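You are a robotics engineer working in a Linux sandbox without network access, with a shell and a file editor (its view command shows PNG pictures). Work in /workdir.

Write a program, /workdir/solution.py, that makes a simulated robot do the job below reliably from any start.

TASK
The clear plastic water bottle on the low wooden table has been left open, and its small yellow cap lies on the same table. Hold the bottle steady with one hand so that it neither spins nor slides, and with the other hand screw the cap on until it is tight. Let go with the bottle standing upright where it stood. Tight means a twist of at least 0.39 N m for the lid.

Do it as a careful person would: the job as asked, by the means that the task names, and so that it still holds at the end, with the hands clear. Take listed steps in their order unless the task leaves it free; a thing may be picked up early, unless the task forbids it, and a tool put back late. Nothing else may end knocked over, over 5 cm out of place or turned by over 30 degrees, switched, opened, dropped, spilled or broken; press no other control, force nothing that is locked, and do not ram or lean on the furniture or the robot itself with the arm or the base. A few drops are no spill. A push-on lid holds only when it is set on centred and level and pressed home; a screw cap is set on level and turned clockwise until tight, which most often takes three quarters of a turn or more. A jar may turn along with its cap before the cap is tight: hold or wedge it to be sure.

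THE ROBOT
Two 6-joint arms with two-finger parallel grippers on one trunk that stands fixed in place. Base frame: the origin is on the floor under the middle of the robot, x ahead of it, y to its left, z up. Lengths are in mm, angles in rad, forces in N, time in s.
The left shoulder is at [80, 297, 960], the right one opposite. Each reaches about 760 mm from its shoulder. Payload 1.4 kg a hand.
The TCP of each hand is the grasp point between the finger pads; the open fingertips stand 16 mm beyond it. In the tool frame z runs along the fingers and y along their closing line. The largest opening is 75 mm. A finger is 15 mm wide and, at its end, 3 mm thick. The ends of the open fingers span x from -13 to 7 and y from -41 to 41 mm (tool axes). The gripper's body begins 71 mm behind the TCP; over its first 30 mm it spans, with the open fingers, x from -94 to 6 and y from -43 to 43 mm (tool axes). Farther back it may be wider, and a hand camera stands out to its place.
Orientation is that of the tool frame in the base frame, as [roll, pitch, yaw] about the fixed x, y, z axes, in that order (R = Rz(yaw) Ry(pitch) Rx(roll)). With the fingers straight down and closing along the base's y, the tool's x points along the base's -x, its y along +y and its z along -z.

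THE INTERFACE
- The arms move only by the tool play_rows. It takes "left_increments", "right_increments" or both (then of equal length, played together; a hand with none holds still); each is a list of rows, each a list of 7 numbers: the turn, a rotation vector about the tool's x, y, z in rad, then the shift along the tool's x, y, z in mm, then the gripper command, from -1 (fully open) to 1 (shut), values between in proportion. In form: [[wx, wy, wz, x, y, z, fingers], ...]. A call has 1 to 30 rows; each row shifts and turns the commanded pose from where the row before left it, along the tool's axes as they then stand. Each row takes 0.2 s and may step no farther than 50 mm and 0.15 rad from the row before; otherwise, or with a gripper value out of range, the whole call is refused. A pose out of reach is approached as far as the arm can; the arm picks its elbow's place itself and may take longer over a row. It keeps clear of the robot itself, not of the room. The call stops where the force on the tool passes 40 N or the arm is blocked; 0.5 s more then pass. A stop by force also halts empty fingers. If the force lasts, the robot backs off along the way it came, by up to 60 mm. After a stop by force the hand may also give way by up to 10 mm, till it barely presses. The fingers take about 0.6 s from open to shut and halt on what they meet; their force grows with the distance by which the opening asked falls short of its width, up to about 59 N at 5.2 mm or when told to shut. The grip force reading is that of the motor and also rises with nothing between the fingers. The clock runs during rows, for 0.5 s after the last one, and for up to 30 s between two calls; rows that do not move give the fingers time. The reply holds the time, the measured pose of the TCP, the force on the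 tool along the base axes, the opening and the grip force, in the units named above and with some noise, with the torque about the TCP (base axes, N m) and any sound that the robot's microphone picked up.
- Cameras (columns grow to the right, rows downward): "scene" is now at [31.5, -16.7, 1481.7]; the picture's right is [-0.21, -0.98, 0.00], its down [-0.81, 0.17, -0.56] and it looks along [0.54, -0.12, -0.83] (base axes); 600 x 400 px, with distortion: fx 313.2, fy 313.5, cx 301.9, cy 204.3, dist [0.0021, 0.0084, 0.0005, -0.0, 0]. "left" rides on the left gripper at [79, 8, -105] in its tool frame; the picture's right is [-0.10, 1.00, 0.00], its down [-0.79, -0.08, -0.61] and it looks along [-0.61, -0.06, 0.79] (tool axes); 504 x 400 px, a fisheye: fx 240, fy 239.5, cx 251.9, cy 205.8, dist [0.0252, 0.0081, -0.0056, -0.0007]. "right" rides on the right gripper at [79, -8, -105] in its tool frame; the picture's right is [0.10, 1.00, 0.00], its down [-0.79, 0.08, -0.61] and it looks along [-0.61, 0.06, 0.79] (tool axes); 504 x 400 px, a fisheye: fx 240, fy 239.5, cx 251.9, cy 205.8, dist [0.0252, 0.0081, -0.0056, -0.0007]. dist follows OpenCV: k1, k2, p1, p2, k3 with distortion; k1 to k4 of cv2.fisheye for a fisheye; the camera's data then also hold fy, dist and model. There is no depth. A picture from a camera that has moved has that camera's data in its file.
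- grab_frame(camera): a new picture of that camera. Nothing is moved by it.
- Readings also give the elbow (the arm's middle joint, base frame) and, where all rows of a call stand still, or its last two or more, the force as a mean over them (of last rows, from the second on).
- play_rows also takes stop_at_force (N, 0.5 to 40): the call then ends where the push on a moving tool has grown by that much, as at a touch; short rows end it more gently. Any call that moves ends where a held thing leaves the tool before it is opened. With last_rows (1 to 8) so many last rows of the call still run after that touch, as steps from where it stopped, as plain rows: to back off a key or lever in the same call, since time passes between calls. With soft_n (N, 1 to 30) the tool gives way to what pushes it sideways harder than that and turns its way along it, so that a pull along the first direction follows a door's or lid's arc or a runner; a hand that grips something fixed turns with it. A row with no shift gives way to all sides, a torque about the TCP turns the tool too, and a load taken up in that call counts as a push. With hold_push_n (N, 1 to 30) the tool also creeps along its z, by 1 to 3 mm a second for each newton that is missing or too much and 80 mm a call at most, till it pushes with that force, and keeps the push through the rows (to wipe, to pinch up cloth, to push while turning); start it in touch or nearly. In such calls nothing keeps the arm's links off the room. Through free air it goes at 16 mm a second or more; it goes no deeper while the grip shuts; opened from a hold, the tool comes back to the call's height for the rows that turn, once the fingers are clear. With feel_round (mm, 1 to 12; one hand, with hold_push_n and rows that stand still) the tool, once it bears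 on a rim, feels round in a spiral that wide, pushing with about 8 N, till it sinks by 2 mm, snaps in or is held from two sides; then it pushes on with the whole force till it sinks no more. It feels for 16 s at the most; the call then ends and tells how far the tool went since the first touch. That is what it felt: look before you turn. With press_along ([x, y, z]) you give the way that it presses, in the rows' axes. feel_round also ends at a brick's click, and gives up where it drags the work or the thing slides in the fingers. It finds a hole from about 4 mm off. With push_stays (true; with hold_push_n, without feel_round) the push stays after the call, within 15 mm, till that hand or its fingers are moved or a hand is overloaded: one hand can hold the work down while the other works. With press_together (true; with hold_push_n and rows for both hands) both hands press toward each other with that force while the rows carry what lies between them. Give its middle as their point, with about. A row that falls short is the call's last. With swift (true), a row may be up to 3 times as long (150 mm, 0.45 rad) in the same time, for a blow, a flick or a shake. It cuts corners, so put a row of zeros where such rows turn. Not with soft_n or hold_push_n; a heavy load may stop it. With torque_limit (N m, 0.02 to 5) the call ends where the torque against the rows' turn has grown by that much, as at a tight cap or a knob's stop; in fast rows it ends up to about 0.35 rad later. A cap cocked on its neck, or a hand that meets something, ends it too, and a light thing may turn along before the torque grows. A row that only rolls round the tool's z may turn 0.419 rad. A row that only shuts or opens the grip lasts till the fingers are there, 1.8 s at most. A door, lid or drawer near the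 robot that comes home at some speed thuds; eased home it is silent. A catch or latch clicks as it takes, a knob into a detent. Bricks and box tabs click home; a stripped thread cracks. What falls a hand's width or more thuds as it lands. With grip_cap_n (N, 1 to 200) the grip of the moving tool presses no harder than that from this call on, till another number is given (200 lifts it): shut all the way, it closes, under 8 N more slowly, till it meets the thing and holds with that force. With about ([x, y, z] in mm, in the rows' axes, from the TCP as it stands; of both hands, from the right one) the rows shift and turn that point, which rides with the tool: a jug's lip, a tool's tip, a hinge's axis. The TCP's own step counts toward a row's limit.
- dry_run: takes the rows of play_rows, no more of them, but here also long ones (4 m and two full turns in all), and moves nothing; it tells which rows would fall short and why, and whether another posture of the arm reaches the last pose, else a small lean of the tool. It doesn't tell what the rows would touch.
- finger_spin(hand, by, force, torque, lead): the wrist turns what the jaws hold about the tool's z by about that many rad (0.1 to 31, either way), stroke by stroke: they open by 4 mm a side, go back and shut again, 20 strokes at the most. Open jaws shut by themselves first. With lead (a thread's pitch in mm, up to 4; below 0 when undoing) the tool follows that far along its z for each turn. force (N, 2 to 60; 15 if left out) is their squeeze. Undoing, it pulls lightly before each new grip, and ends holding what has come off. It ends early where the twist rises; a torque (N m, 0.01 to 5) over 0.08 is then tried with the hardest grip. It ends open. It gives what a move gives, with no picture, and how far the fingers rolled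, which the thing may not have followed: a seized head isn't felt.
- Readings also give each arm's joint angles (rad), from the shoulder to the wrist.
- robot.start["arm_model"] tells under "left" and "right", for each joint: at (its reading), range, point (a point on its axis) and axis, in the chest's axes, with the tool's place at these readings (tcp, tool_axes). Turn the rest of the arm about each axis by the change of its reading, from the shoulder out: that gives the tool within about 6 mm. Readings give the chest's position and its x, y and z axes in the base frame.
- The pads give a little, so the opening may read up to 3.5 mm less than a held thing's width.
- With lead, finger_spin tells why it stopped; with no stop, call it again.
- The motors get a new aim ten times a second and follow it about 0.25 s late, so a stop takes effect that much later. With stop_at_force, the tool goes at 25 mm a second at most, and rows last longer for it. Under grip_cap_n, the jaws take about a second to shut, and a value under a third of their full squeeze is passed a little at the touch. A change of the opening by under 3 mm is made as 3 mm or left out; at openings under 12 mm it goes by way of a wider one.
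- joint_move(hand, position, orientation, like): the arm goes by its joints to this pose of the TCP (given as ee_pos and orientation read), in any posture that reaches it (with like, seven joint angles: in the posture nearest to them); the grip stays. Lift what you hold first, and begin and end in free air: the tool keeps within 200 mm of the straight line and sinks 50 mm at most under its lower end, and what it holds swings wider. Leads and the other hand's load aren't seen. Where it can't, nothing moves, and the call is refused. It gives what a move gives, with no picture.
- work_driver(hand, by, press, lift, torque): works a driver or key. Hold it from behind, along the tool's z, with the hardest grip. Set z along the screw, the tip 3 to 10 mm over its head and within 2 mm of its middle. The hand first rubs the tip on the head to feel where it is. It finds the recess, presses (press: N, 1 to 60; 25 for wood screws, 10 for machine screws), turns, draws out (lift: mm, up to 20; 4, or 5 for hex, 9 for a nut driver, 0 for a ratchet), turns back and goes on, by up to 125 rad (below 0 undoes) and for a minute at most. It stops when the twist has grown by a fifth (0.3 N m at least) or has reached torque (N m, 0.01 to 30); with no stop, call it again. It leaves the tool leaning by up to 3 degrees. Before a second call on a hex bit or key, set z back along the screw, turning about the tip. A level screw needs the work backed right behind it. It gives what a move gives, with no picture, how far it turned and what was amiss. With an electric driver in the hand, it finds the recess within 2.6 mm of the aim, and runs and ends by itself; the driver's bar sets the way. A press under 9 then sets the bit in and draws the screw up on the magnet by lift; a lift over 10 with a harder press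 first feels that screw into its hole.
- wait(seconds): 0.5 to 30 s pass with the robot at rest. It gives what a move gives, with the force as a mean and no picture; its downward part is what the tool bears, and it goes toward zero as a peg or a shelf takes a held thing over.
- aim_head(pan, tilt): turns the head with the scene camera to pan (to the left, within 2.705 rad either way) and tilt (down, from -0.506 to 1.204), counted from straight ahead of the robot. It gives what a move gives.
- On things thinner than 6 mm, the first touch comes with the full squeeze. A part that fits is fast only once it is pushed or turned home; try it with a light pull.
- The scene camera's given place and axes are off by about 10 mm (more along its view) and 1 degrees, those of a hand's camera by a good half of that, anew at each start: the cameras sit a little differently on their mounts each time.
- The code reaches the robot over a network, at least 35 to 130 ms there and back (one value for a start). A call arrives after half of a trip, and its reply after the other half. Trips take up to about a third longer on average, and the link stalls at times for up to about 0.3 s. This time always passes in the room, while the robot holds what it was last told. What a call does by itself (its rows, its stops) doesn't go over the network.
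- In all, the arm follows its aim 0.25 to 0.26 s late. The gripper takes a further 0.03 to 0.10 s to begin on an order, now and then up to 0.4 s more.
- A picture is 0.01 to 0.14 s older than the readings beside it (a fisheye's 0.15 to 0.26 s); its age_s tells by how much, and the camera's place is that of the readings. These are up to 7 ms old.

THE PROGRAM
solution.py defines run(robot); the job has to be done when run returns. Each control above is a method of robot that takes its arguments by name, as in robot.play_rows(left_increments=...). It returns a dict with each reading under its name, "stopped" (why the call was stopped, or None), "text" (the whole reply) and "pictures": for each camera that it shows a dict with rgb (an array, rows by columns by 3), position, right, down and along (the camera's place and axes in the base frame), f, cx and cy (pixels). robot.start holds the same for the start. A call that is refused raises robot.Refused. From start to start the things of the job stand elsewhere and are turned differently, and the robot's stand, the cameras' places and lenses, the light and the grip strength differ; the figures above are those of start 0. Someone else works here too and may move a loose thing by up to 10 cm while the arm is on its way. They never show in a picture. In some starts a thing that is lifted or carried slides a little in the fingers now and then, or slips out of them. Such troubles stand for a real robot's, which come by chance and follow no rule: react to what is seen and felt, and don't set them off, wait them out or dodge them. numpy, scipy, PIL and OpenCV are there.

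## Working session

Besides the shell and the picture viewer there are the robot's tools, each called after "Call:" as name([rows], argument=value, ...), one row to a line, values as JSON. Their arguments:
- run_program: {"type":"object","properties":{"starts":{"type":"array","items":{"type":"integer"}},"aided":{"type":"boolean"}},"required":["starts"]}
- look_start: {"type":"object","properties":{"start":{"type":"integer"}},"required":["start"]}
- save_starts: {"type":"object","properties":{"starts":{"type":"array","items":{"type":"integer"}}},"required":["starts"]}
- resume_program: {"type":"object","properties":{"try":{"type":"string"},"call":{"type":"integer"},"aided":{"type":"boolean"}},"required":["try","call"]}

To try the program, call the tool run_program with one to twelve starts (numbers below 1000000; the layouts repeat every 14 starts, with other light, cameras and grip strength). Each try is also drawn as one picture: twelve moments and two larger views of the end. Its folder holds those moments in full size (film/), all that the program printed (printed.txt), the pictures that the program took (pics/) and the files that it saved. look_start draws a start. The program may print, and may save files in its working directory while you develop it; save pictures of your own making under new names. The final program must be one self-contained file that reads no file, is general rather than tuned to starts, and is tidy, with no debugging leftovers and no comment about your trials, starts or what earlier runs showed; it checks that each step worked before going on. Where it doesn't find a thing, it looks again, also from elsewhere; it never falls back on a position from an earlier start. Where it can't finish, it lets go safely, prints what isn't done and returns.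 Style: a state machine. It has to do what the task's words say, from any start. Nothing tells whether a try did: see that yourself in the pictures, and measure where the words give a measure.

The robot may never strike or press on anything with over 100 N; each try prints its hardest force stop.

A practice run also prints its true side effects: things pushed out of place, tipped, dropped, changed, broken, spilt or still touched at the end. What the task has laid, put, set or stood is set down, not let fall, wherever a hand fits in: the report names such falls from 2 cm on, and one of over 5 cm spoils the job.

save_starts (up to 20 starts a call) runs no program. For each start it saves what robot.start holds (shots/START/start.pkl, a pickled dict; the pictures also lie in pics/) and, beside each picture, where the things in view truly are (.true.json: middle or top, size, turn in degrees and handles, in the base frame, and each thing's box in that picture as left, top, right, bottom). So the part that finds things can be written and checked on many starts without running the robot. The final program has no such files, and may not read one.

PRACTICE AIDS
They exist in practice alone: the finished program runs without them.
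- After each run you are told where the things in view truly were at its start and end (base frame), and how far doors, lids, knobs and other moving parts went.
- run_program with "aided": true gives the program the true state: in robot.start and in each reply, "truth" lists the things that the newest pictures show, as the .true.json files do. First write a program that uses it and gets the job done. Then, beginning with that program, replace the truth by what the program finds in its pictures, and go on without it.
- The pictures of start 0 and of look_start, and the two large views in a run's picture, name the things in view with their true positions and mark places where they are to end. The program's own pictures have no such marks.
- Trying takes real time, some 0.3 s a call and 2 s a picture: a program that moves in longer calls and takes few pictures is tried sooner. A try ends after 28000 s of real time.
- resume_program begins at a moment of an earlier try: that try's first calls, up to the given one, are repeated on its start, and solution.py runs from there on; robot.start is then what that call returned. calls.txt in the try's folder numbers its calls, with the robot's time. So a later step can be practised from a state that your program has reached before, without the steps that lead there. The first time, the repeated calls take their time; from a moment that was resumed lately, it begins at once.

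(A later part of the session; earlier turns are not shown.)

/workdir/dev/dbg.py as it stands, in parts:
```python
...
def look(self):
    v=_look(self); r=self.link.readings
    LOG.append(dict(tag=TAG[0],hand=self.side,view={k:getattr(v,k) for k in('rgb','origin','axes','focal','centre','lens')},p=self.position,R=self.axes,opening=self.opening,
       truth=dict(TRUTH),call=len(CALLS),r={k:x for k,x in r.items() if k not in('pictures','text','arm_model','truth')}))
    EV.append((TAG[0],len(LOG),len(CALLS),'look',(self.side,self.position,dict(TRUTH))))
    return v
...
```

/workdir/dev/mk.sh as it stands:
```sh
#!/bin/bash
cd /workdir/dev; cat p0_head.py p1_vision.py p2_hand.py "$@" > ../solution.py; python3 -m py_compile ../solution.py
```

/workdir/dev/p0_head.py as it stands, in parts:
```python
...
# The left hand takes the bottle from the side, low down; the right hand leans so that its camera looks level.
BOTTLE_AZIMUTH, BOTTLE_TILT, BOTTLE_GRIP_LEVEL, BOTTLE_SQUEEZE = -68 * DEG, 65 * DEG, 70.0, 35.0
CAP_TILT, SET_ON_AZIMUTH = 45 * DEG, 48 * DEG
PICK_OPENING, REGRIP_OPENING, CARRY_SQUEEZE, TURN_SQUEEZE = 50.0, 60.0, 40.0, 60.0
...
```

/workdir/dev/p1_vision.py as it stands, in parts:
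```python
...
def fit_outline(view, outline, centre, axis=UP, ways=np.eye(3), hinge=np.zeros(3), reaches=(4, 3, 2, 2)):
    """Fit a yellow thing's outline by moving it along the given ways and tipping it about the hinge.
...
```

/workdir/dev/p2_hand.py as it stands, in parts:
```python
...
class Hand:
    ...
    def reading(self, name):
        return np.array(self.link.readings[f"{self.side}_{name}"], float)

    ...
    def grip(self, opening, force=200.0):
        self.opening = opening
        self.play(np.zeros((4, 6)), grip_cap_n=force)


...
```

```bash
cd /workdir/dev; cat -n p3_job.py
```

```text
     1	
     2	
     3	# ---------------------------------------------------------------- the job
     4	
     5	class Failed(Exception):
     6	    """The job cannot be finished."""
     7	
     8	
     9	class Job:
    10	    """The state machine. Each state is a method that does one step, checks it and returns the next state."""
    11	
    12	    MOST_VISITS = {"turn_cap": 30, "regrip": 36, "aim_cap": 16, "set_on": 12}
    13	    USUAL_VISITS = 6
    14	
    15	    def __init__(self, robot):
    16	        self.link = Link(robot)
    17	        self.left, self.right = Hand(self.link, "left"), Hand(self.link, "right")
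    18	        self.visits = Counter()
    19	        self.home = None  # where the cap was first seen
    20	        self.cap = self.bottle = self.neck = None  # the cap; the collar as the left and the right hand see it
    21	        self.holds_bottle = False
    22	        self.pick_path = None  # the poses by which the cap was picked up, while it is being carried
    23	        self.held = self.held_tilt = None  # the cap's middle in tool axes, and the tool's tilt that makes it level
    24	        self.misses = 0
    25	        self.stroke = self.stroke_ends = None  # azimuths of a stroke, and the collar as it is seen from them
    26	        self.stroke_goal = None  # where the collar was seen at the first stroke's end
    27	        self.frictions, self.twist, self.gap = [], 0.0, np.inf
    28	
    29	    def run(self):
    30	        state = self.survey
    31	        try:
    32	            while state:
    33	                name = state.__name__
    34	                self.visits[name] += 1
    35	                if self.visits[name] > self.MOST_VISITS.get(name, self.USUAL_VISITS):
    36	                    raise Failed(f"the step '{name}' kept going wrong")
    37	                state = state()
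    38	        except (Failed, Blocked, self.link.robot.Refused) as trouble:
    39	            print(f"Not done, the cap is not known to be tight on the standing bottle: {trouble}.")
    40	            self.stand_down()
    41	
    42	    # ------------------------------------------------ states
    43	
    44	    def survey(self):
    45	        """Find the cap with both hand cameras, which also tells how high the table is."""
    46	        for offset in (None, (0, 0, 80), (-50, -100, 0), (100, 0, 0)):
    47	            if offset:
    48	                self.right.move(self.right.position + offset, self.right.axes)
    49	            for hand in (self.left, self.right):
    50	                view = hand.look()
    51	                place = find_cap(view)
    52	                if place is not None:
    53	                    self.cap = self.cap or Spot(place, 100.0)
    54	                    self.cap.update(view, place)
    55	            if self.cap:
    56	                self.home = self.cap.position
    57	                return self.locate_bottle
    58	        raise Failed("the cap was not found")
    59	
    60	    def locate_bottle(self):
    61	        """Look along the table from its left until the bottle shows."""
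    62	        level = self.home[2] - CAP_HEIGHT / 2 + COLLAR_LEVEL
    63	        for offset, azimuth in (((-80, 340, 290), -70), ((-70, 470, 290), -75), ((-110, 250, 320), -50),
    64	                                ((-130, 380, 330), -30)):
    65	            pose = self.home + offset, pointing(azimuth * DEG, 40 * DEG)
    66	            if self.left.reaches([pose]):
    67	                self.left.move(*pose)
    68	                view = self.left.look()
    69	                place = find_bottle(view, level)
    70	                if place is not None:
    71	                    self.bottle = Spot(place, 25.0)
    72	                    self.bottle.update(view, fit_collar(view, place)[0], range_error=0.06)
    73	                    return self.hold_bottle
    74	        raise Failed("the bottle was not found")
    75	
    76	    def hold_bottle(self):
    77	        """Come down beside the bottle, watching its collar, then slide the fingers round it and shut them."""
    78	        hand, axes, ahead = self.left, pointing(BOTTLE_AZIMUTH, BOTTLE_TILT), heading(BOTTLE_AZIMUTH)
    79	        for back, up in ((160, 70), (150, -10), (120, -100)):
    80	            hand.move(self.bottle.position - back * ahead + up * UP, axes)
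    81	            view = hand.look()
    82	            place, match = seek_collar(view, self.bottle.position)
    83	            if match < 0.7 or not self.bottle.update(view, place, range_error=0.06):
    84	                self.leave_bottle(160 - back)
    85	                return self.locate_bottle
    86	        goal = self.bottle.position - 2 * ahead + (BOTTLE_GRIP_LEVEL - COLLAR_LEVEL) * UP
    87	        hand.move(goal - 65 * ahead, axes)
    88	        hand.settle(goal - 60 * ahead, axes, within=1.5)
    89	        asides = np.arange(-40, 41, 4)
    90	        scores = label_scores(hand.look(), self.bottle.position + asides[:, None] * np.cross(UP, ahead))
    91	        if scores.max() < 0.5 or abs(asides[scores > scores.max() - 0.1].mean()) > 10:
    92	            self.leave_bottle(90)
    93	            return self.locate_bottle
    94	        hand.move(goal, axes, stride=10.0)
    95	        hand.settle(goal, axes, within=2.0, tries=3)
    96	        hand.grip(0.0, BOTTLE_SQUEEZE)
    97	        if abs(hand.width + 2 - 2 * BOTTLE_RADIUS) > 4:
    98	            self.leave_bottle(140)
    99	            return self.locate_bottle
   100	        self.holds_bottle = True
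   101	        return self.find_neck if self.pick_path else self.locate_cap
   102	
   103	    def locate_cap(self):
   104	        """Look down on the table from over the height of the bottle."""
   105	        hand = self.right
   106	        hand.grip(PICK_OPENING)
   107	        height = self.bottle.position[2] + 85
   108	        if hand.position[2] < height - 20:
   109	            hand.move(np.r_[hand.position[:2], height], hand.axes)
   110	        for middle, offset, azimuth in ((self.cap.position, (-30, -15), 20), (self.home, (0, -120), 20),
   111	                                        (self.bottle.position, (-60, -90), 55), (self.home, (-40, -100), 70),
   112	                                        (self.bottle.position, (-90, -20), 30)):
   113	            pose = np.r_[middle[:2] + offset, height], pointing(azimuth * DEG, 10 * DEG)
   114	            if hand.reaches([pose]):
   115	                hand.move(*pose)
   116	                view = hand.look()
   117	                place = find_cap(view, self.home[2])
   118	                if place is not None:
   119	                    self.cap = Spot(place, 100.0)
   120	                    self.cap.doubt[2, 2], self.cap.position[2] = 8.0 ** 2, self.home[2]
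   121	                    self.cap.update(view, place)
   122	                    return self.take_cap
   123	        raise Failed("the cap is nowhere on the table")
   124	
   125	    def take_cap(self):
   126	        """Come down on the cap, watching it, pinch it just over the table and lift it."""
   127	        hand, azimuth = self.right, self.pick_azimuth()
   128	        if azimuth is None:
   129	            if not self.holds_bottle:
   130	                raise Failed("there is no room for the hand round the cap")
   131	            self.leave_bottle(150)
   132	            return self.locate_cap
   133	        hand.move(*self.way_down(azimuth)[0])
   134	        for stage in (1, 2, 3):
   135	            hand.move(*self.way_down(azimuth)[stage])
   136	            if stage == 3:
   137	                hand.settle(*self.way_down(azimuth)[stage], within=2.0, tries=3)
   138	            view = hand.look()
   139	            place, match = seek(view, cap_outline, self.cap.position, *((20.0, 15.0) if stage == 1 else (10.0, 8.0)))
   140	            if match < 0.55 or not self.cap.update(view, place):
   141	                self.retrace(self.way_down(azimuth)[:stage])
   142	                return self.locate_cap
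   143	        path = self.way_down(azimuth)
   144	        hand.settle(*path[-1], within=1.5, tries=3)
   145	        view = hand.look()
   146	        place, _, match = fit_outline(view, cap_outline, self.cap.position)
   147	        if match < 0.55 or not self.cap.update(view, place):
   148	            self.retrace(path[:-1])
   149	            return self.locate_cap
   150	        hand.grip(0.0, CARRY_SQUEEZE)
   151	        self.held, self.held_tilt = hand.to_tool(self.cap.position) * [1, 0, 1], CAP_TILT
   152	        if not self.has_cap():
   153	            hand.grip(PICK_OPENING)
   154	        self.retrace(path[:-1])
   155	        if not self.has_cap():
   156	            return self.locate_cap
   157	        self.pick_path, self.misses = path, 0
   158	        return self.find_neck if self.holds_bottle else self.locate_bottle
   159	
   160	    def find_neck(self):
   161	        """Carry the cap over the bottle and down toward the neck, watching the collar."""
   162	        hand = self.right
   163	        self.neck = Spot(self.bottle.position, 20.0)
   164	        for height in (100, 65, 40):
   165	            hand.shift(hand.gap(*self.cap_pose(self.neck.position + height * UP, SET_ON_AZIMUTH)))
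   166	            if not self.has_cap():
   167	                return self.locate_cap
   168	            view = hand.look()
   169	            place, match = seek_collar(view, self.neck.position, across=30.0 if height == 100 else 12.0)
   170	            if match < 0.7 or not self.neck.update(view, place):
   171	                return self.find_neck
   172	        self.stroke = self.plan_stroke()
   173	        return self.aim_cap
   174	
   175	    def aim_cap(self):
   176	        """Hold the cap level just over the neck's rim, a little short of it."""
   177	        hand = self.right
   178	        for _ in range(2):
   179	            hand.settle(*self.cap_pose(self.hover(), SET_ON_AZIMUTH), within=1.5, tries=4)
   180	            if not self.has_cap():
   181	                return self.locate_cap
   182	            view = hand.look()
   183	            place, match = seek_collar(view, self.neck.position, across=5.0, deep=4.0)
   184	            if match < 0.7 or not self.neck.update(view, place):
   185	                return self.find_neck
   186	            if not self.measure_held(view):
   187	                return self.put_cap_back
   188	        return self.set_on
   189	
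   190	    def set_on(self):
   191	        """Lower the cap, swaying it sideways. Pressed on the rim, the soft wrist slides it ahead until it drops in."""
   192	        hand, aside = self.right, np.cross(UP, heading(SET_ON_AZIMUTH))
   193	        hand.settle(*self.cap_pose(self.hover(), SET_ON_AZIMUTH), within=1.5, tries=3)
   194	        sways = np.diff(1.2 * DEG * np.sin(np.arange(13) * np.pi / 3))
   195	        for _ in range(7):
   196	            off = hand.to_base(self.held) - self.neck.position
   197	            sunk = off[2] < SEATED_LEVEL
   198	            if not sunk and off @ heading(SET_ON_AZIMUTH) > 5:
   199	                break
   200	            descent = np.r_[-3 * UP - np.clip(off @ aside, -1.5, 1.5) * aside, 0, 0, 0]
   201	            hand.follow([descent / len(sways) + sway * hand.jacobian[:, 5] * (not sunk) for sway in sways])
   202	            if sunk or not self.has_cap():
   203	                break
   204	        if not self.has_cap():
   205	            return self.locate_cap
   206	        view = hand.look()
   207	        place, match = seek_collar(view, self.neck.position, across=6.0, deep=4.0)
   208	        self.gap = gap_over_collar(view, place)
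   209	        if match > 0.6 and self.gap < SEATED_GAP:
   210	            self.stroke_ends = [Spot(self.neck.position, 3.0), Spot(self.neck.position, 3.0)]
   211	            self.pick_path, self.stroke_goal, self.frictions, self.twist = None, None, [], 0.0
   212	            return self.turn_cap
   213	        self.misses += 1
   214	        hand.shift(np.r_[20 * UP, 0, 0, 0], stride=5.0)
   215	        return self.aim_cap
   216	
   217	    def turn_cap(self):
   218	        """One clockwise stroke, in pieces that get shorter as the twist grows."""
   219	        hand = self.right
   220	        sweep = left_over = hand.azimuth - self.stroke[1]
   221	        if self.stroke_goal is None:
   222	            drift = (self.neck.position - hand.to_base(self.held)) * [1, 1, 0]
   223	        else:
   224	            drift = self.stroke_goal - self.stroke_ends[0].position - 3 * UP
   225	        unloaded = self.left.reading("wrist_torque")[2]
   226	        while left_over > 0.5 * DEG:
   227	            piece = min(left_over, np.clip((AIMED_TWIST + 0.05 - self.twist) / TWIST_PER_TURN, 4 * DEG, 18 * DEG))
   228	            hand.follow(self.arc(-piece, drift * piece / sweep), torque_limit=TWIST_LIMIT)
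   229	            left_over -= piece
   230	            if not self.has_cap():
   231	                return self.regrip
   232	            turning, holding = hand.reading("wrist_torque")[2], unloaded - self.left.reading("wrist_torque")[2]
   233	            self.frictions.append(turning)
   234	            friction = np.clip(np.median(self.frictions[:7]), 0.05, 0.25)
   235	            self.twist = (turning - friction + holding) / 2
   236	            if self.twist > AIMED_TWIST:
   237	                return self.check_home
   238	        return self.regrip
   239	
   240	    def regrip(self):
   241	        """Let go of the cap, swing the open fingers back round it and take it again."""
   242	        hand, (first, last) = self.right, self.stroke_ends
   243	        hand.grip(REGRIP_OPENING)
   244	        if hand.azimuth < np.mean(self.stroke):
   245	            if not self.see_capped(last):
   246	                return self.locate_cap
   247	            if self.stroke_goal is None:
   248	                self.stroke_goal = last.position
   249	        axes = pointing(self.stroke[0], CAP_TILT)
   250	        skirt = (COLLAR_WIDTH / 2 + self.gap) * UP
   251	        grip = skirt + 3 * UP - axes @ FINGER_CORNER
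   252	        hand.move(first.position + grip, axes)
   253	        if not self.see_capped(first):
   254	            return self.locate_cap
   255	        if hand.settle(first.position + grip, axes, within=1.5, level=DEG, tries=5) > 4:
   256	            return self.regrip
   257	        hand.grip(0.0, TURN_SQUEEZE)
   258	        self.held = hand.to_tool(first.position + skirt + CAP_HEIGHT / 2 * UP) * [1, 0, 1]
   259	        return self.turn_cap if self.has_cap() else self.regrip
   260	
   261	    def check_home(self):
   262	        """A cap that is tight has also come down to the collar; one that has not is cocked."""
   263	        self.right.grip(REGRIP_OPENING)
   264	        self.neck = Spot(self.neck.position, 5.0)
   265	        if not self.see_capped(self.neck):
   266	            return self.locate_cap
   267	        if self.gap > HOME_GAP:
   268	            raise Failed("the cap jams before it is home")
   269	        return self.let_go
   270	
   271	    def let_go(self):
   272	        """Take both hands away, and see that the bottle still stands where it was held."""
   273	        hand = self.right
   274	        hand.move(hand.position + 30 * UP, hand.axes, stride=10.0)
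   275	        self.leave_bottle(110)
   276	        held_at = self.neck.position
   277	        stands = self.see_capped(self.neck) and np.linalg.norm(self.neck.position - held_at) < 20
   278	        hand.move(hand.position + 80 * UP, hand.axes)
   279	        if not stands:
   280	            raise Failed("the bottle is not where it stood")
   281	        print(f"Done: the cap is tight, at about {self.twist:.2f} N m, and the bottle stands free.")
   282	        return None
   283	
   284	    def put_cap_back(self):
   285	        """Set a cap that hangs badly in the fingers down on the table, to take it anew."""
   286	        self.set_cap_down()
   287	        return self.locate_cap
   288	
   289	    # ------------------------------------------------ helpers
   290	
   291	    def has_cap(self):
   292	        if self.right.opening == 0 and abs(self.right.width + 1 - 2 * CAP_RADIUS) < 3:
   293	            return True
   294	        self.pick_path = None
   295	        return False
   296	
   297	    def cap_pose(self, place, azimuth):
   298	        """The pose of the tool that puts the held cap level, with its middle at this place."""
   299	        axes = pointing(azimuth, self.held_tilt)
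   300	        return place - axes @ self.held, axes
   301	
   302	    def measure_held(self, view):
   303	        """Follow how the cap slides and tips in the fingers; returns whether it can still be set on."""
   304	        hand = self.right
   305	        axis = hand.axes @ pointing(0.0, self.held_tilt)[2]
   306	        trials = hand.to_base(self.held) + np.arange(-9, 5.1, 0.5)[:, None] * UP
   307	        guess = trials[outline_scores(view, skirt_outline, trials).argmax()]
   308	        place, axis, match = fit_outline(view, skirt_outline, guess, axis, ways=UP[None], hinge=hand.axes[:, 1])
   309	        if match < 0.5:
   310	            return False
   311	        self.held = hand.to_tool(place)
   312	        across, _, along = -axis @ hand.axes
   313	        if abs(np.arctan2(across, along) - self.held_tilt) > 6 * DEG:
   314	            self.held_tilt = np.arctan2(across, along)
   315	        return abs(self.held_tilt - CAP_TILT) < 12 * DEG
   316	
   317	    def see_capped(self, collar):
   318	        """Look whether the cap sits on the neck, and note the collar's place and the gap over it."""
   319	        for across in (10.0, 25.0):
   320	            view = self.right.look()
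   321	            place, match = seek(view, capped_outline, collar.position, across, 0.7 * across)
   322	            if match > 0.55:
   323	                collar.update(view, place, range_error=0.035, roam=1.5)
   324	                self.gap = min(gap_over_collar(view, place), SEATED_GAP)
   325	                return True
   326	        return False
   327	
   328	    def hover(self):
   329	        """Where the cap's middle waits over the rim; after each miss it starts from another distance."""
   330	        short = (3.5, 6.5, 0.5, 9.0, -2.0, 5.0)[self.misses % 6]
   331	        return self.neck.position + 23 * UP - short * heading(SET_ON_AZIMUTH)
   332	
   333	    def way_down(self, azimuth):
   334	        """Poses from over the bottle's height down to the grip on the cap, which lies on the table."""
   335	        axes, table = pointing(azimuth, CAP_TILT), self.cap.position - CAP_HEIGHT / 2 * UP
   336	        stages = ((35, BOTTLE_HEIGHT + 50), (30, 115), (15, 55), (0, 18), (0, 4))
   337	        return [(table - back * heading(azimuth) + up * UP - axes @ FINGER_CORNER, axes) for back, up in stages]
   338	
   339	    def retrace(self, path):
   340	        for pose in reversed(path):
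   341	            self.right.shift(self.right.gap(*pose), stride=15.0)
   342	
   343	    def pick_azimuth(self):
   344	        """The heading for taking the cap that leaves most room to the bottle and the left hand, or None."""
   345	        discs = [(self.bottle.position, BOTTLE_RADIUS)]
   346	        if self.holds_bottle:
   347	            discs += [(self.bottle.position - back * heading(BOTTLE_AZIMUTH), HAND_HALF_WIDTH)
   348	                      for back in (50, 100, 150, 200)]
   349	
   350	        def room(azimuth):
   351	            gaps = []
   352	            for centre, radius in discs:
   353	                along, across, _ = (centre - self.cap.position) @ turn(azimuth * UP)
   354	                gaps.append(np.hypot(max(along - 16, -220 - along, 0), max(abs(across) - HAND_HALF_WIDTH, 0)) - radius)
   355	            return min(gaps)
   356	
   357	        azimuths = sorted(np.arange(-40, 91, 10) * DEG, key=lambda a: 0.2 * abs(a / DEG - 20) - min(room(a), 25))
   358	        return next((a for a in azimuths if room(a) > 6 and self.right.reaches(self.way_down(a))), None)
   359	
   360	    def plan_stroke(self):
   361	        """The azimuths between which the right hand can turn the cap, clear of the left and with reach to spare."""
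   362	        place = self.neck.position + 6 * UP
   363	        farther = place + 16 * unit((place - RIGHT_SHOULDER) * [1, 1, 0])
   364	
   365	        def free(azimuth):
   366	            return self.right.reaches([self.cap_pose(at, azimuth * DEG) for at in (place, farther)])
   367	
   368	        first = next((a for a in (80, 72, 66, 60) if free(a + 2)), 55)
   369	        last = next((a for a in (20, 25, 30) if free(a - 3)), 35)
   370	        return first * DEG, last * DEG
   371	
   372	    def arc(self, angle, shift):
   373	        """Steps that turn the held cap about its own upright axis while they shift it."""
   374	        count = int(np.ceil(abs(angle) / (4 * DEG)))
   375	        arm = self.right.position - self.right.to_base(self.held)
   376	        arms = turn(np.linspace(0, angle, count + 1)[:, None] * UP) @ arm
   377	        return [np.r_[step + shift / count, angle / count * UP] for step in np.diff(arms, axis=0)]
   378	
   379	    def leave_bottle(self, back):
   380	        """Open the left hand, draw it back this far and raise it over the bottle's height."""
   381	        hand = self.left
   382	        hand.grip(FULL_OPENING)
   383	        self.holds_bottle = False
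   384	        hand.shift(np.r_[-back * heading(BOTTLE_AZIMUTH), 0, 0, 0], stride=15.0)
   385	        hand.shift(np.r_[0, 0, self.bottle.position[2] + 80 - hand.position[2], 0, 0, 0])
   386	
   387	    def set_cap_down(self):
   388	        hand, path = self.right, self.pick_path
   389	        hand.shift(np.r_[0, 0, max(path[0][0][2], self.bottle.position[2] + 70) - hand.position[2], 0, 0, 0])
   390	        for pose in path:
   391	            hand.shift(hand.gap(*pose), stride=15.0)
   392	        hand.grip(PICK_OPENING)
   393	        self.pick_path = None
   394	        self.retrace(path[:-1])
   395	
   396	    def stand_down(self):
   397	        """Leave everything resting, with the hands clear."""
   398	        if self.pick_path and self.has_cap():
   399	            self.set_cap_down()
   400	        self.right.grip(REGRIP_OPENING)
   401	        if self.bottle:
   402	            self.right.shift(np.r_[0, 0, max(self.bottle.position[2] + 100 - self.right.position[2], 0), 0, 0, 0])
   403	            self.leave_bottle(110 if self.left.position[2] < self.bottle.position[2] else 0)
   404	
   405	
   406	def run(robot):
   407	    Job(robot).run()
```

```bash
cd /workdir/dev; cp p3_job.py p3_job_v1.bak; python3 - <<'E'
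import re
s=open('p3_job.py').read()
old=s[s.index("        view = hand.look()\n        place, _, match = fit_outline(view, cap_outline, self.cap.position)"):s.index("        hand.grip(0.0, CARRY_SQUEEZE)")]
s=s.replace(old,"")
s=s.replace("farther = place + 16 *","farther = place + 8 *")
s=s.replace("""        unloaded = self.left.reading("wrist_torque")[2]
        while left_over""","""        while left_over""")
s=s.replace("""            turning, holding = hand.reading("wrist_torque")[2], unloaded - self.left.reading("wrist_torque")[2]
            self.frictions.append(turning)
            friction = np.clip(np.median(self.frictions[:7]), 0.05, 0.25)
            self.twist = (turning - friction + holding) / 2
""","""            self.torques.append([hand.reading("wrist_torque")[2], -self.left.reading("wrist_torque")[2]])
            self.twist = np.mean(self.torques[-1] - np.clip(np.median(self.torques[:7], axis=0), -0.25, 0.25))
""")
s=s.replace("self.frictions","self.torques")
open('p3_job.py','w').write(s)
h=open('p0_head.py').read()
h=h.replace("70.0, 35.0","70.0, 55.0")
open('p0_head.py','w').write(h)
E
./mk.sh p3_job.py dbg.py; cat /tmp/e.py; for s in 0 2 4; do python3 /tmp/e.py 015_start$s turn_cap | grep tq | tr '\n' ' ' | sed 's/turn_cap//g' | cut -c1-2500; echo; done
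```

```text
import sys,pickle,glob,numpy as np
np.set_printoptions(precision=1,suppress=True,linewidth=250)
def f(x):
    if isinstance(x,(float,np.floating)): return f'{x:.2f}'
    if isinstance(x,np.ndarray): return str(x) if x.size>1 else f'{x.ravel()[0]:.2f}'
    if isinstance(x,(tuple,list)): return '('+' '.join(f(y) for y in x).replace('.00','')+')'
    if isinstance(x,dict): return ' '.join(f'{k}={f(v)}' for k,v in x.items() if v is not None)
    return str(x)
EV=pickle.load(open(glob.glob(f'/workdir/runs/{sys.argv[1]}/ev.pkl')[0],'rb'))
tags=sys.argv[2].split(',') if len(sys.argv)>2 else None
line=''
for tag,nl,nc,kind,x in EV:
    if tags and tag not in tags: continue
    if kind=='dry' and 'fall short' not in x: continue
    if kind in('look','END'): print(line); line=f'{tag} L{nl-1} c{nc} '
    line+=f' {kind}:{f(x)}'
print(line)
 tq:(30 0.16 0.01) tq:(19 0.10 0.03)  L17 c55  END:held=[ 4.6 -0.  14.6] tilt=45.00 twist=-0.04 stroke=[80. 20.] neck=[476.3 110.1 656.2] tq:(62 0.08 -0.04) tq:(43 0.11 0.07) tq:(25 0.09 0.10) tq:(20 0.14 0.02)  L19 c66  END:held=[ 1.8 -0.  12. ] tilt=45.00 twist=0.02 stroke=[80. 20.] neck=[476.3 110.1 656.2] tq:(63 0.09 0.02) tq:(44 0.13 0.07) tq:(26 0.16 -0.09) tq:(19 0.11 0)  L21 c77  END:held=[ 1.8 -0.  12.8] tilt=45.00 twist=0.03 stroke=[80. 20.] neck=[476.3 110.1 656.2] tq:(63 0.11 0.02) tq:(44 0.15 -0.05) tq:(26 0.12 -0.02) tq:(19 0.13 0.05)  L23 c89  END:held=[ 3.3 -0.  13.7] tilt=45.00 twist=-0.01 stroke=[80. 20.] neck=[476.3 110.1 656.2] tq:(63 0.10 0.05) tq:(44 0.30 -0.11) tq:(31 0.67 -0.50) tq:(27 0.72 -0.54) 

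 tq:(29 0.09 -0.05)  L27 c84  END:held=[ 1.1 -0.  17.8] tilt=45.00 twist=-0.03 stroke=[80. 30.] neck=[412.7  41.6 654.8] tq:(61 0.06 0.01) tq:(43 0.10 0.05) tq:(29 0.10 -0.02)  L29 c97  END:held=[ 2.2 -0.  13.6] tilt=45.00 twist=0.01 stroke=[80. 30.] neck=[412.7  41.6 654.8] tq:(61 0.12 0.07) tq:(44 0.15 0.04) tq:(29 0.12 -0.07)  L31 c107  END:held=[ 2.5 -0.  13.5] tilt=45.00 twist=0.01 stroke=[80. 30.] neck=[412.7  41.6 654.8] tq:(62 0.07 0.07) tq:(43 0.06 0.04) tq:(29 0.04 -0.02)  L33 c117  END:held=[ 3.3 -0.  13.2] tilt=45.00 twist=-0.03 stroke=[80. 30.] neck=[412.7  41.6 654.8] tq:(63 0.12 0.04) tq:(44 0.10 0.08) tq:(29 0.09 0.02)  L35 c126  END:held=[ 4.2  0.  13.1] tilt=45.00 twist=0.02 stroke=[80. 30.] neck=[412.7  41.6 654.8] tq:(63 0.11 -0.03) tq:(44 0.27 -0.15) tq:(31 0.46 -0.28)  L37 c136  END:held=[ 2.8 -0.  13.1] tilt=45.00 twist=0.34 stroke=[80. 30.] neck=[412.7  41.6 654.8] tq:(73 0.69 -0.74) 

 tq:(29 0.12 0.05) tq:(19 0.13 0.03)  L17 c62  END:held=[ 0.6 -0.  16. ] tilt=45.00 twist=-0.08 stroke=[80. 20.] neck=[493.6  -5.6 655.4] tq:(63 0.07 0.04) tq:(44 0.13 0.12) tq:(26 0.11 -0.06) tq:(20 0.10 -0.12)  L19 c72  END:held=[ 2.2 -0.  12.5] tilt=45.00 twist=0.04 stroke=[80. 20.] neck=[493.6  -5.6 655.4] tq:(63 0.12 -0.10) tq:(46 0.11 -0.08) tq:(28 0.08 -0.02) tq:(19 0.16 0.04)  L21 c85  END:held=[ 2.9  0.  14.3] tilt=45.00 twist=0.04 stroke=[80. 20.] neck=[493.6  -5.6 655.4] tq:(63 0.10 0.08) tq:(44 0.12 -0.05) tq:(26 0.14 0.01) tq:(19 0.08 -0.04)  L23 c96  END:held=[ 2.9 -0.  13.2] tilt=45.00 twist=0.01 stroke=[80. 20.] neck=[493.6  -5.6 655.4] tq:(62 0.14 -0.08) tq:(46 0.14 -0.01) tq:(29 0.53 -0.35) tq:(23 0.63 -0.46) tq:(21 0.61 -0.43)  L25 c108  END:held=[ 1.8 -0.  13.3] tilt=45.00 twist=0.51 stroke=[80. 20.] neck=[493.6  -5.6 655.4] tq:(78 0.59 -0.40) tq:(72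 0.62 -0.63) tq:(69 0.66 -0.53) tq:(65 0.74 -0.65) 
```

Call:
run_program(starts=[6,7,8,9,11,12], aided=true)

```text
start 6: the program ran to its end; ended at 205 s after 155 calls; force stops 0; side effects: none; picture: runs/016_start6/film.png
truly, at the start (base frame, mm): water bottle middle [512.0, 77.0, 556.0], turned 75.0 degrees; lid middle [490.0, -20.0, 456.0], turned 180.0 degrees; printer front door middle [461.0, -455.0, 598.0], turned to -0.0 degrees (shut 0.0, open 88.0); storage bin lid middle [772.0, 15.0, 645.0], turned 180.0 degrees; printed page middle [625.0, -455.0, 655.0], its own corners [[485.0, -347.0, 655.0], [485.0, -563.0, 655.0], [764.0, -563.0, 655.0], [764.0, -347.0, 655.0]], 100% lying open
truly, at the end (base frame, mm): water bottle middle [512.0, 79.0, 556.0], turned 77.0 degrees; lid middle [512.0, 79.0, 660.0], turned -76.0 degrees; storage bin lid middle [772.0, 15.0, 645.0], turned 180.0 degrees; paper bundle middle [774.0, 138.0, 566.0], turned -88.0 degrees; paper bundle middle [771.0, 138.0, 546.0], turned -90.0 degrees; paper bundle middle [770.0, 136.0, 525.0], turned -90.0 degrees; storage bin middle [772.0, 15.0, 550.0], turned 180.0 degrees; paper bundle middle [775.0, 139.0, 506.0], turned -90.0 degrees; paper bundle middle [773.0, -107.0, 564.0], turned -88.0 degrees; paper bundle middle [772.0, 139.0, 485.0], turned -90.0 degrees; paper bundle middle [773.0, -105.0, 540.0], turned -89.0 degrees; paper bundle middle [773.0, 137.0, 463.0], turned -89.0 degrees; paper bundle middle [770.0, -106.0, 515.0], turned -91.0 degrees; paper bundle middle [775.0, -105.0, 490.0], turned -89.0 degrees; paper bundle middle [772.0, -104.0, 465.0], turned -89.0 degrees
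truly, parts that move: printer front door turns from 0 (shut) to 88 (open) degrees: -0 at the start, -0 to -0 on the way, -0 at the end
Done: the cap is tight, at about 0.67 N m, and the bottle stands free.
.. S T T T T T regrip turn_cap check_home let_go

start 7: the program ran to its end; ended at 187 s after 150 calls; force stops 0; side effects: none; picture: runs/016_start7/film.png
truly, at the start (base frame, mm): water bottle middle [451.0, 23.0, 556.0], turned 87.0 degrees; storage bin lid middle [722.0, -85.0, 645.0], turned 180.0 degrees; lid middle [440.0, -120.0, 456.0], turned 180.0 degrees
truly, at the end (base frame, mm): water bottle middle [451.0, 24.0, 556.0], turned 87.0 degrees; lid middle [451.0, 24.0, 660.0], turned -55.0 degrees; storage bin lid middle [722.0, -85.0, 645.0], turned 180.0 degrees; paper bundle middle [724.0, 38.0, 566.0], turned -88.0 degrees; paper bundle middle [721.0, 38.0, 546.0], turned -90.0 degrees; paper bundle middle [720.0, 36.0, 525.0], turned -90.0 degrees; paper bundle middle [725.0, 39.0, 506.0], turned -90.0 degrees; storage bin middle [722.0, -85.0, 550.0], turned 180.0 degrees; paper bundle middle [722.0, 39.0, 485.0], turned -90.0 degrees; paper bundle middle [723.0, 37.0, 463.0], turned -89.0 degrees; paper bundle middle [723.0, -207.0, 564.0], turned -88.0 degrees; paper bundle middle [723.0, -205.0, 540.0], turned -89.0 degrees; paper bundle middle [720.0, -206.0, 515.0], turned -91.0 degrees
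truly, parts that move: printer front door turns from 0 (shut) to 88 (open) degrees: -0 at the start, -0 to -0 on the way, -0 at the end
Done: the cap is tight, at about 0.60 N m, and the bottle stands free.
.. S T T T T turn_cap check_home let_go

start 8: the program ran to its end; ended at 213 s after 161 calls; force stops 0; side effects: none; picture: runs/016_start8/film.png
truly, at the start (base frame, mm): water bottle middle [457.0, 117.0, 556.0], turned -154.0 degrees; lid middle [440.0, -70.0, 456.0], turned 180.0 degrees; storage bin lid middle [722.0, -35.0, 645.0], turned 180.0 degrees; paper bundle middle [723.0, -155.0, 540.0], turned -89.0 degrees
truly, at the end (base frame, mm): water bottle middle [457.0, 119.0, 556.0], turned -152.0 degrees; lid middle [457.0, 119.0, 660.0], turned -32.0 degrees; storage bin lid middle [722.0, -35.0, 645.0], turned 180.0 degrees; paper bundle middle [724.0, 88.0, 566.0], turned -88.0 degrees; paper bundle middle [721.0, 88.0, 546.0], turned -90.0 degrees; paper bundle middle [720.0, 86.0, 525.0], turned -90.0 degrees; paper bundle middle [725.0, 89.0, 506.0], turned -90.0 degrees; paper bundle middle [722.0, 89.0, 485.0], turned -90.0 degrees; storage bin middle [722.0, -35.0, 550.0], turned 180.0 degrees; paper bundle middle [723.0, 87.0, 463.0], turned -89.0 degrees; paper bundle middle [723.0, -157.0, 564.0], turned -88.0 degrees; paper bundle middle [723.0, -155.0, 540.0], turned -89.0 degrees; paper bundle middle [720.0, -156.0, 515.0], turned -91.0 degrees
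Not done, the cap is not known to be tight on the standing bottle: the right hand could not get through.
.. S S T T T T T stand_down

start 9: the program ran to its end; ended at 213 s after 175 calls; force stops 0; side effects: none; picture: runs/016_start9/film.png
truly, at the start (base frame, mm): water bottle middle [483.0, 121.0, 556.0], turned 49.0 degrees; lid middle [490.0, -120.0, 456.0], turned 180.0 degrees
truly, at the end (base frame, mm): water bottle middle [486.0, 121.0, 556.0], turned 48.0 degrees; lid middle [486.0, 121.0, 660.0], turned -59.0 degrees; paper bundle middle [774.0, 38.0, 566.0], turned -88.0 degrees; storage bin lid middle [772.0, -85.0, 645.0], turned 180.0 degrees; paper bundle middle [771.0, 38.0, 546.0], turned -90.0 degrees; paper bundle middle [770.0, 36.0, 525.0], turned -90.0 degrees; paper bundle middle [775.0, 39.0, 506.0], turned -90.0 degrees; paper bundle middle [772.0, 39.0, 485.0], turned -90.0 degrees; paper bundle middle [773.0, 37.0, 463.0], turned -89.0 degrees; storage bin middle [772.0, -85.0, 550.0], turned 180.0 degrees
Done: the cap is tight, at about 0.62 N m, and the bottle stands free.
.. S T T T T regrip T turn_cap check_home let_go

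start 11: the program ran to its end; ended at 87 s after 68 calls; force stops 1, the hardest at 40 N; side effects: none; picture: runs/016_start11/film.png
truly, at the start (base frame, mm): water bottle middle [466.0, -34.0, 556.0], turned -90.0 degrees; lid middle [490.0, -120.0, 456.0], turned 180.0 degrees
truly, at the end (base frame, mm): water bottle middle [467.0, -33.0, 556.0], turned -90.0 degrees; lid middle [490.0, -120.0, 456.0], turned 180.0 degrees; storage bin lid middle [774.0, -84.0, 645.0], turned 180.0 degrees; paper bundle middle [773.0, -207.0, 564.0], turned -88.0 degrees; paper bundle middle [773.0, -205.0, 540.0], turned -89.0 degrees; storage bin middle [772.0, -85.0, 550.0], turned 180.0 degrees; paper bundle middle [770.0, -206.0, 515.0], turned -91.0 degrees; paper bundle middle [774.0, 38.0, 566.0], turned -88.0 degrees; paper bundle middle [772.0, 38.0, 546.0], turned -90.0 degrees; paper bundle middle [775.0, -205.0, 490.0], turned -89.0 degrees; paper bundle middle [770.0, 36.0, 525.0], turned -90.0 degrees; paper bundle middle [772.0, -204.0, 465.0], turned -89.0 degrees; paper bundle middle [775.0, 39.0, 506.0], turned -90.0 degrees; paper bundle middle [772.0, 39.0, 485.0], turned -90.0 degrees; paper bundle middle [773.0, 37.0, 463.0], turned -89.0 degrees
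Not done, the cap is not known to be tight on the standing bottle: the right hand could not get through.
survey locate_bottle hold_bottle locate_cap take_cap locate_cap take_cap stand_down

start 12: the program ran to its end; ended at 161 s after 124 calls; force stops 0; side effects: none; picture: runs/016_start12/film.png
truly, at the start (base frame, mm): water bottle middle [447.0, 155.0, 556.0], turned -126.0 degrees; lid middle [440.0, -70.0, 456.0], turned 180.0 degrees; storage bin lid middle [722.0, -35.0, 645.0], turned 180.0 degrees; paper bundle middle [721.0, 88.0, 546.0], turned -90.0 degrees
truly, at the end (base frame, mm): water bottle middle [445.0, 156.0, 556.0], turned -124.0 degrees; lid middle [445.0, 156.0, 662.0], turned 153.0 degrees; paper bundle middle [724.0, 88.0, 566.0], turned -88.0 degrees; paper bundle middle [721.0, 88.0, 546.0], turned -90.0 degrees; paper bundle middle [720.0, 86.0, 525.0], turned -90.0 degrees; paper bundle middle [725.0, 89.0, 506.0], turned -90.0 degrees; storage bin lid middle [722.0, -35.0, 645.0], turned 180.0 degrees; paper bundle middle [722.0, 89.0, 485.0], turned -90.0 degrees; paper bundle middle [723.0, 87.0, 463.0], turned -89.0 degrees; storage bin middle [722.0, -35.0, 550.0], turned 180.0 degrees; paper bundle middle [723.0, -157.0, 564.0], turned -88.0 degrees; craft box lid middle [678.0, 65.0, 314.0], turned 180.0 degrees; paper bundle middle [723.0, -155.0, 540.0], turned -89.0 degrees; paper bundle middle [720.0, -156.0, 515.0], turned -91.0 degrees; sticker pack middle [575.0, 69.0, 257.0], turned -180.0 degrees
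Not done, the cap is not known to be tight on the standing bottle: the right hand could not get through.
.. S S T T stand_down
```

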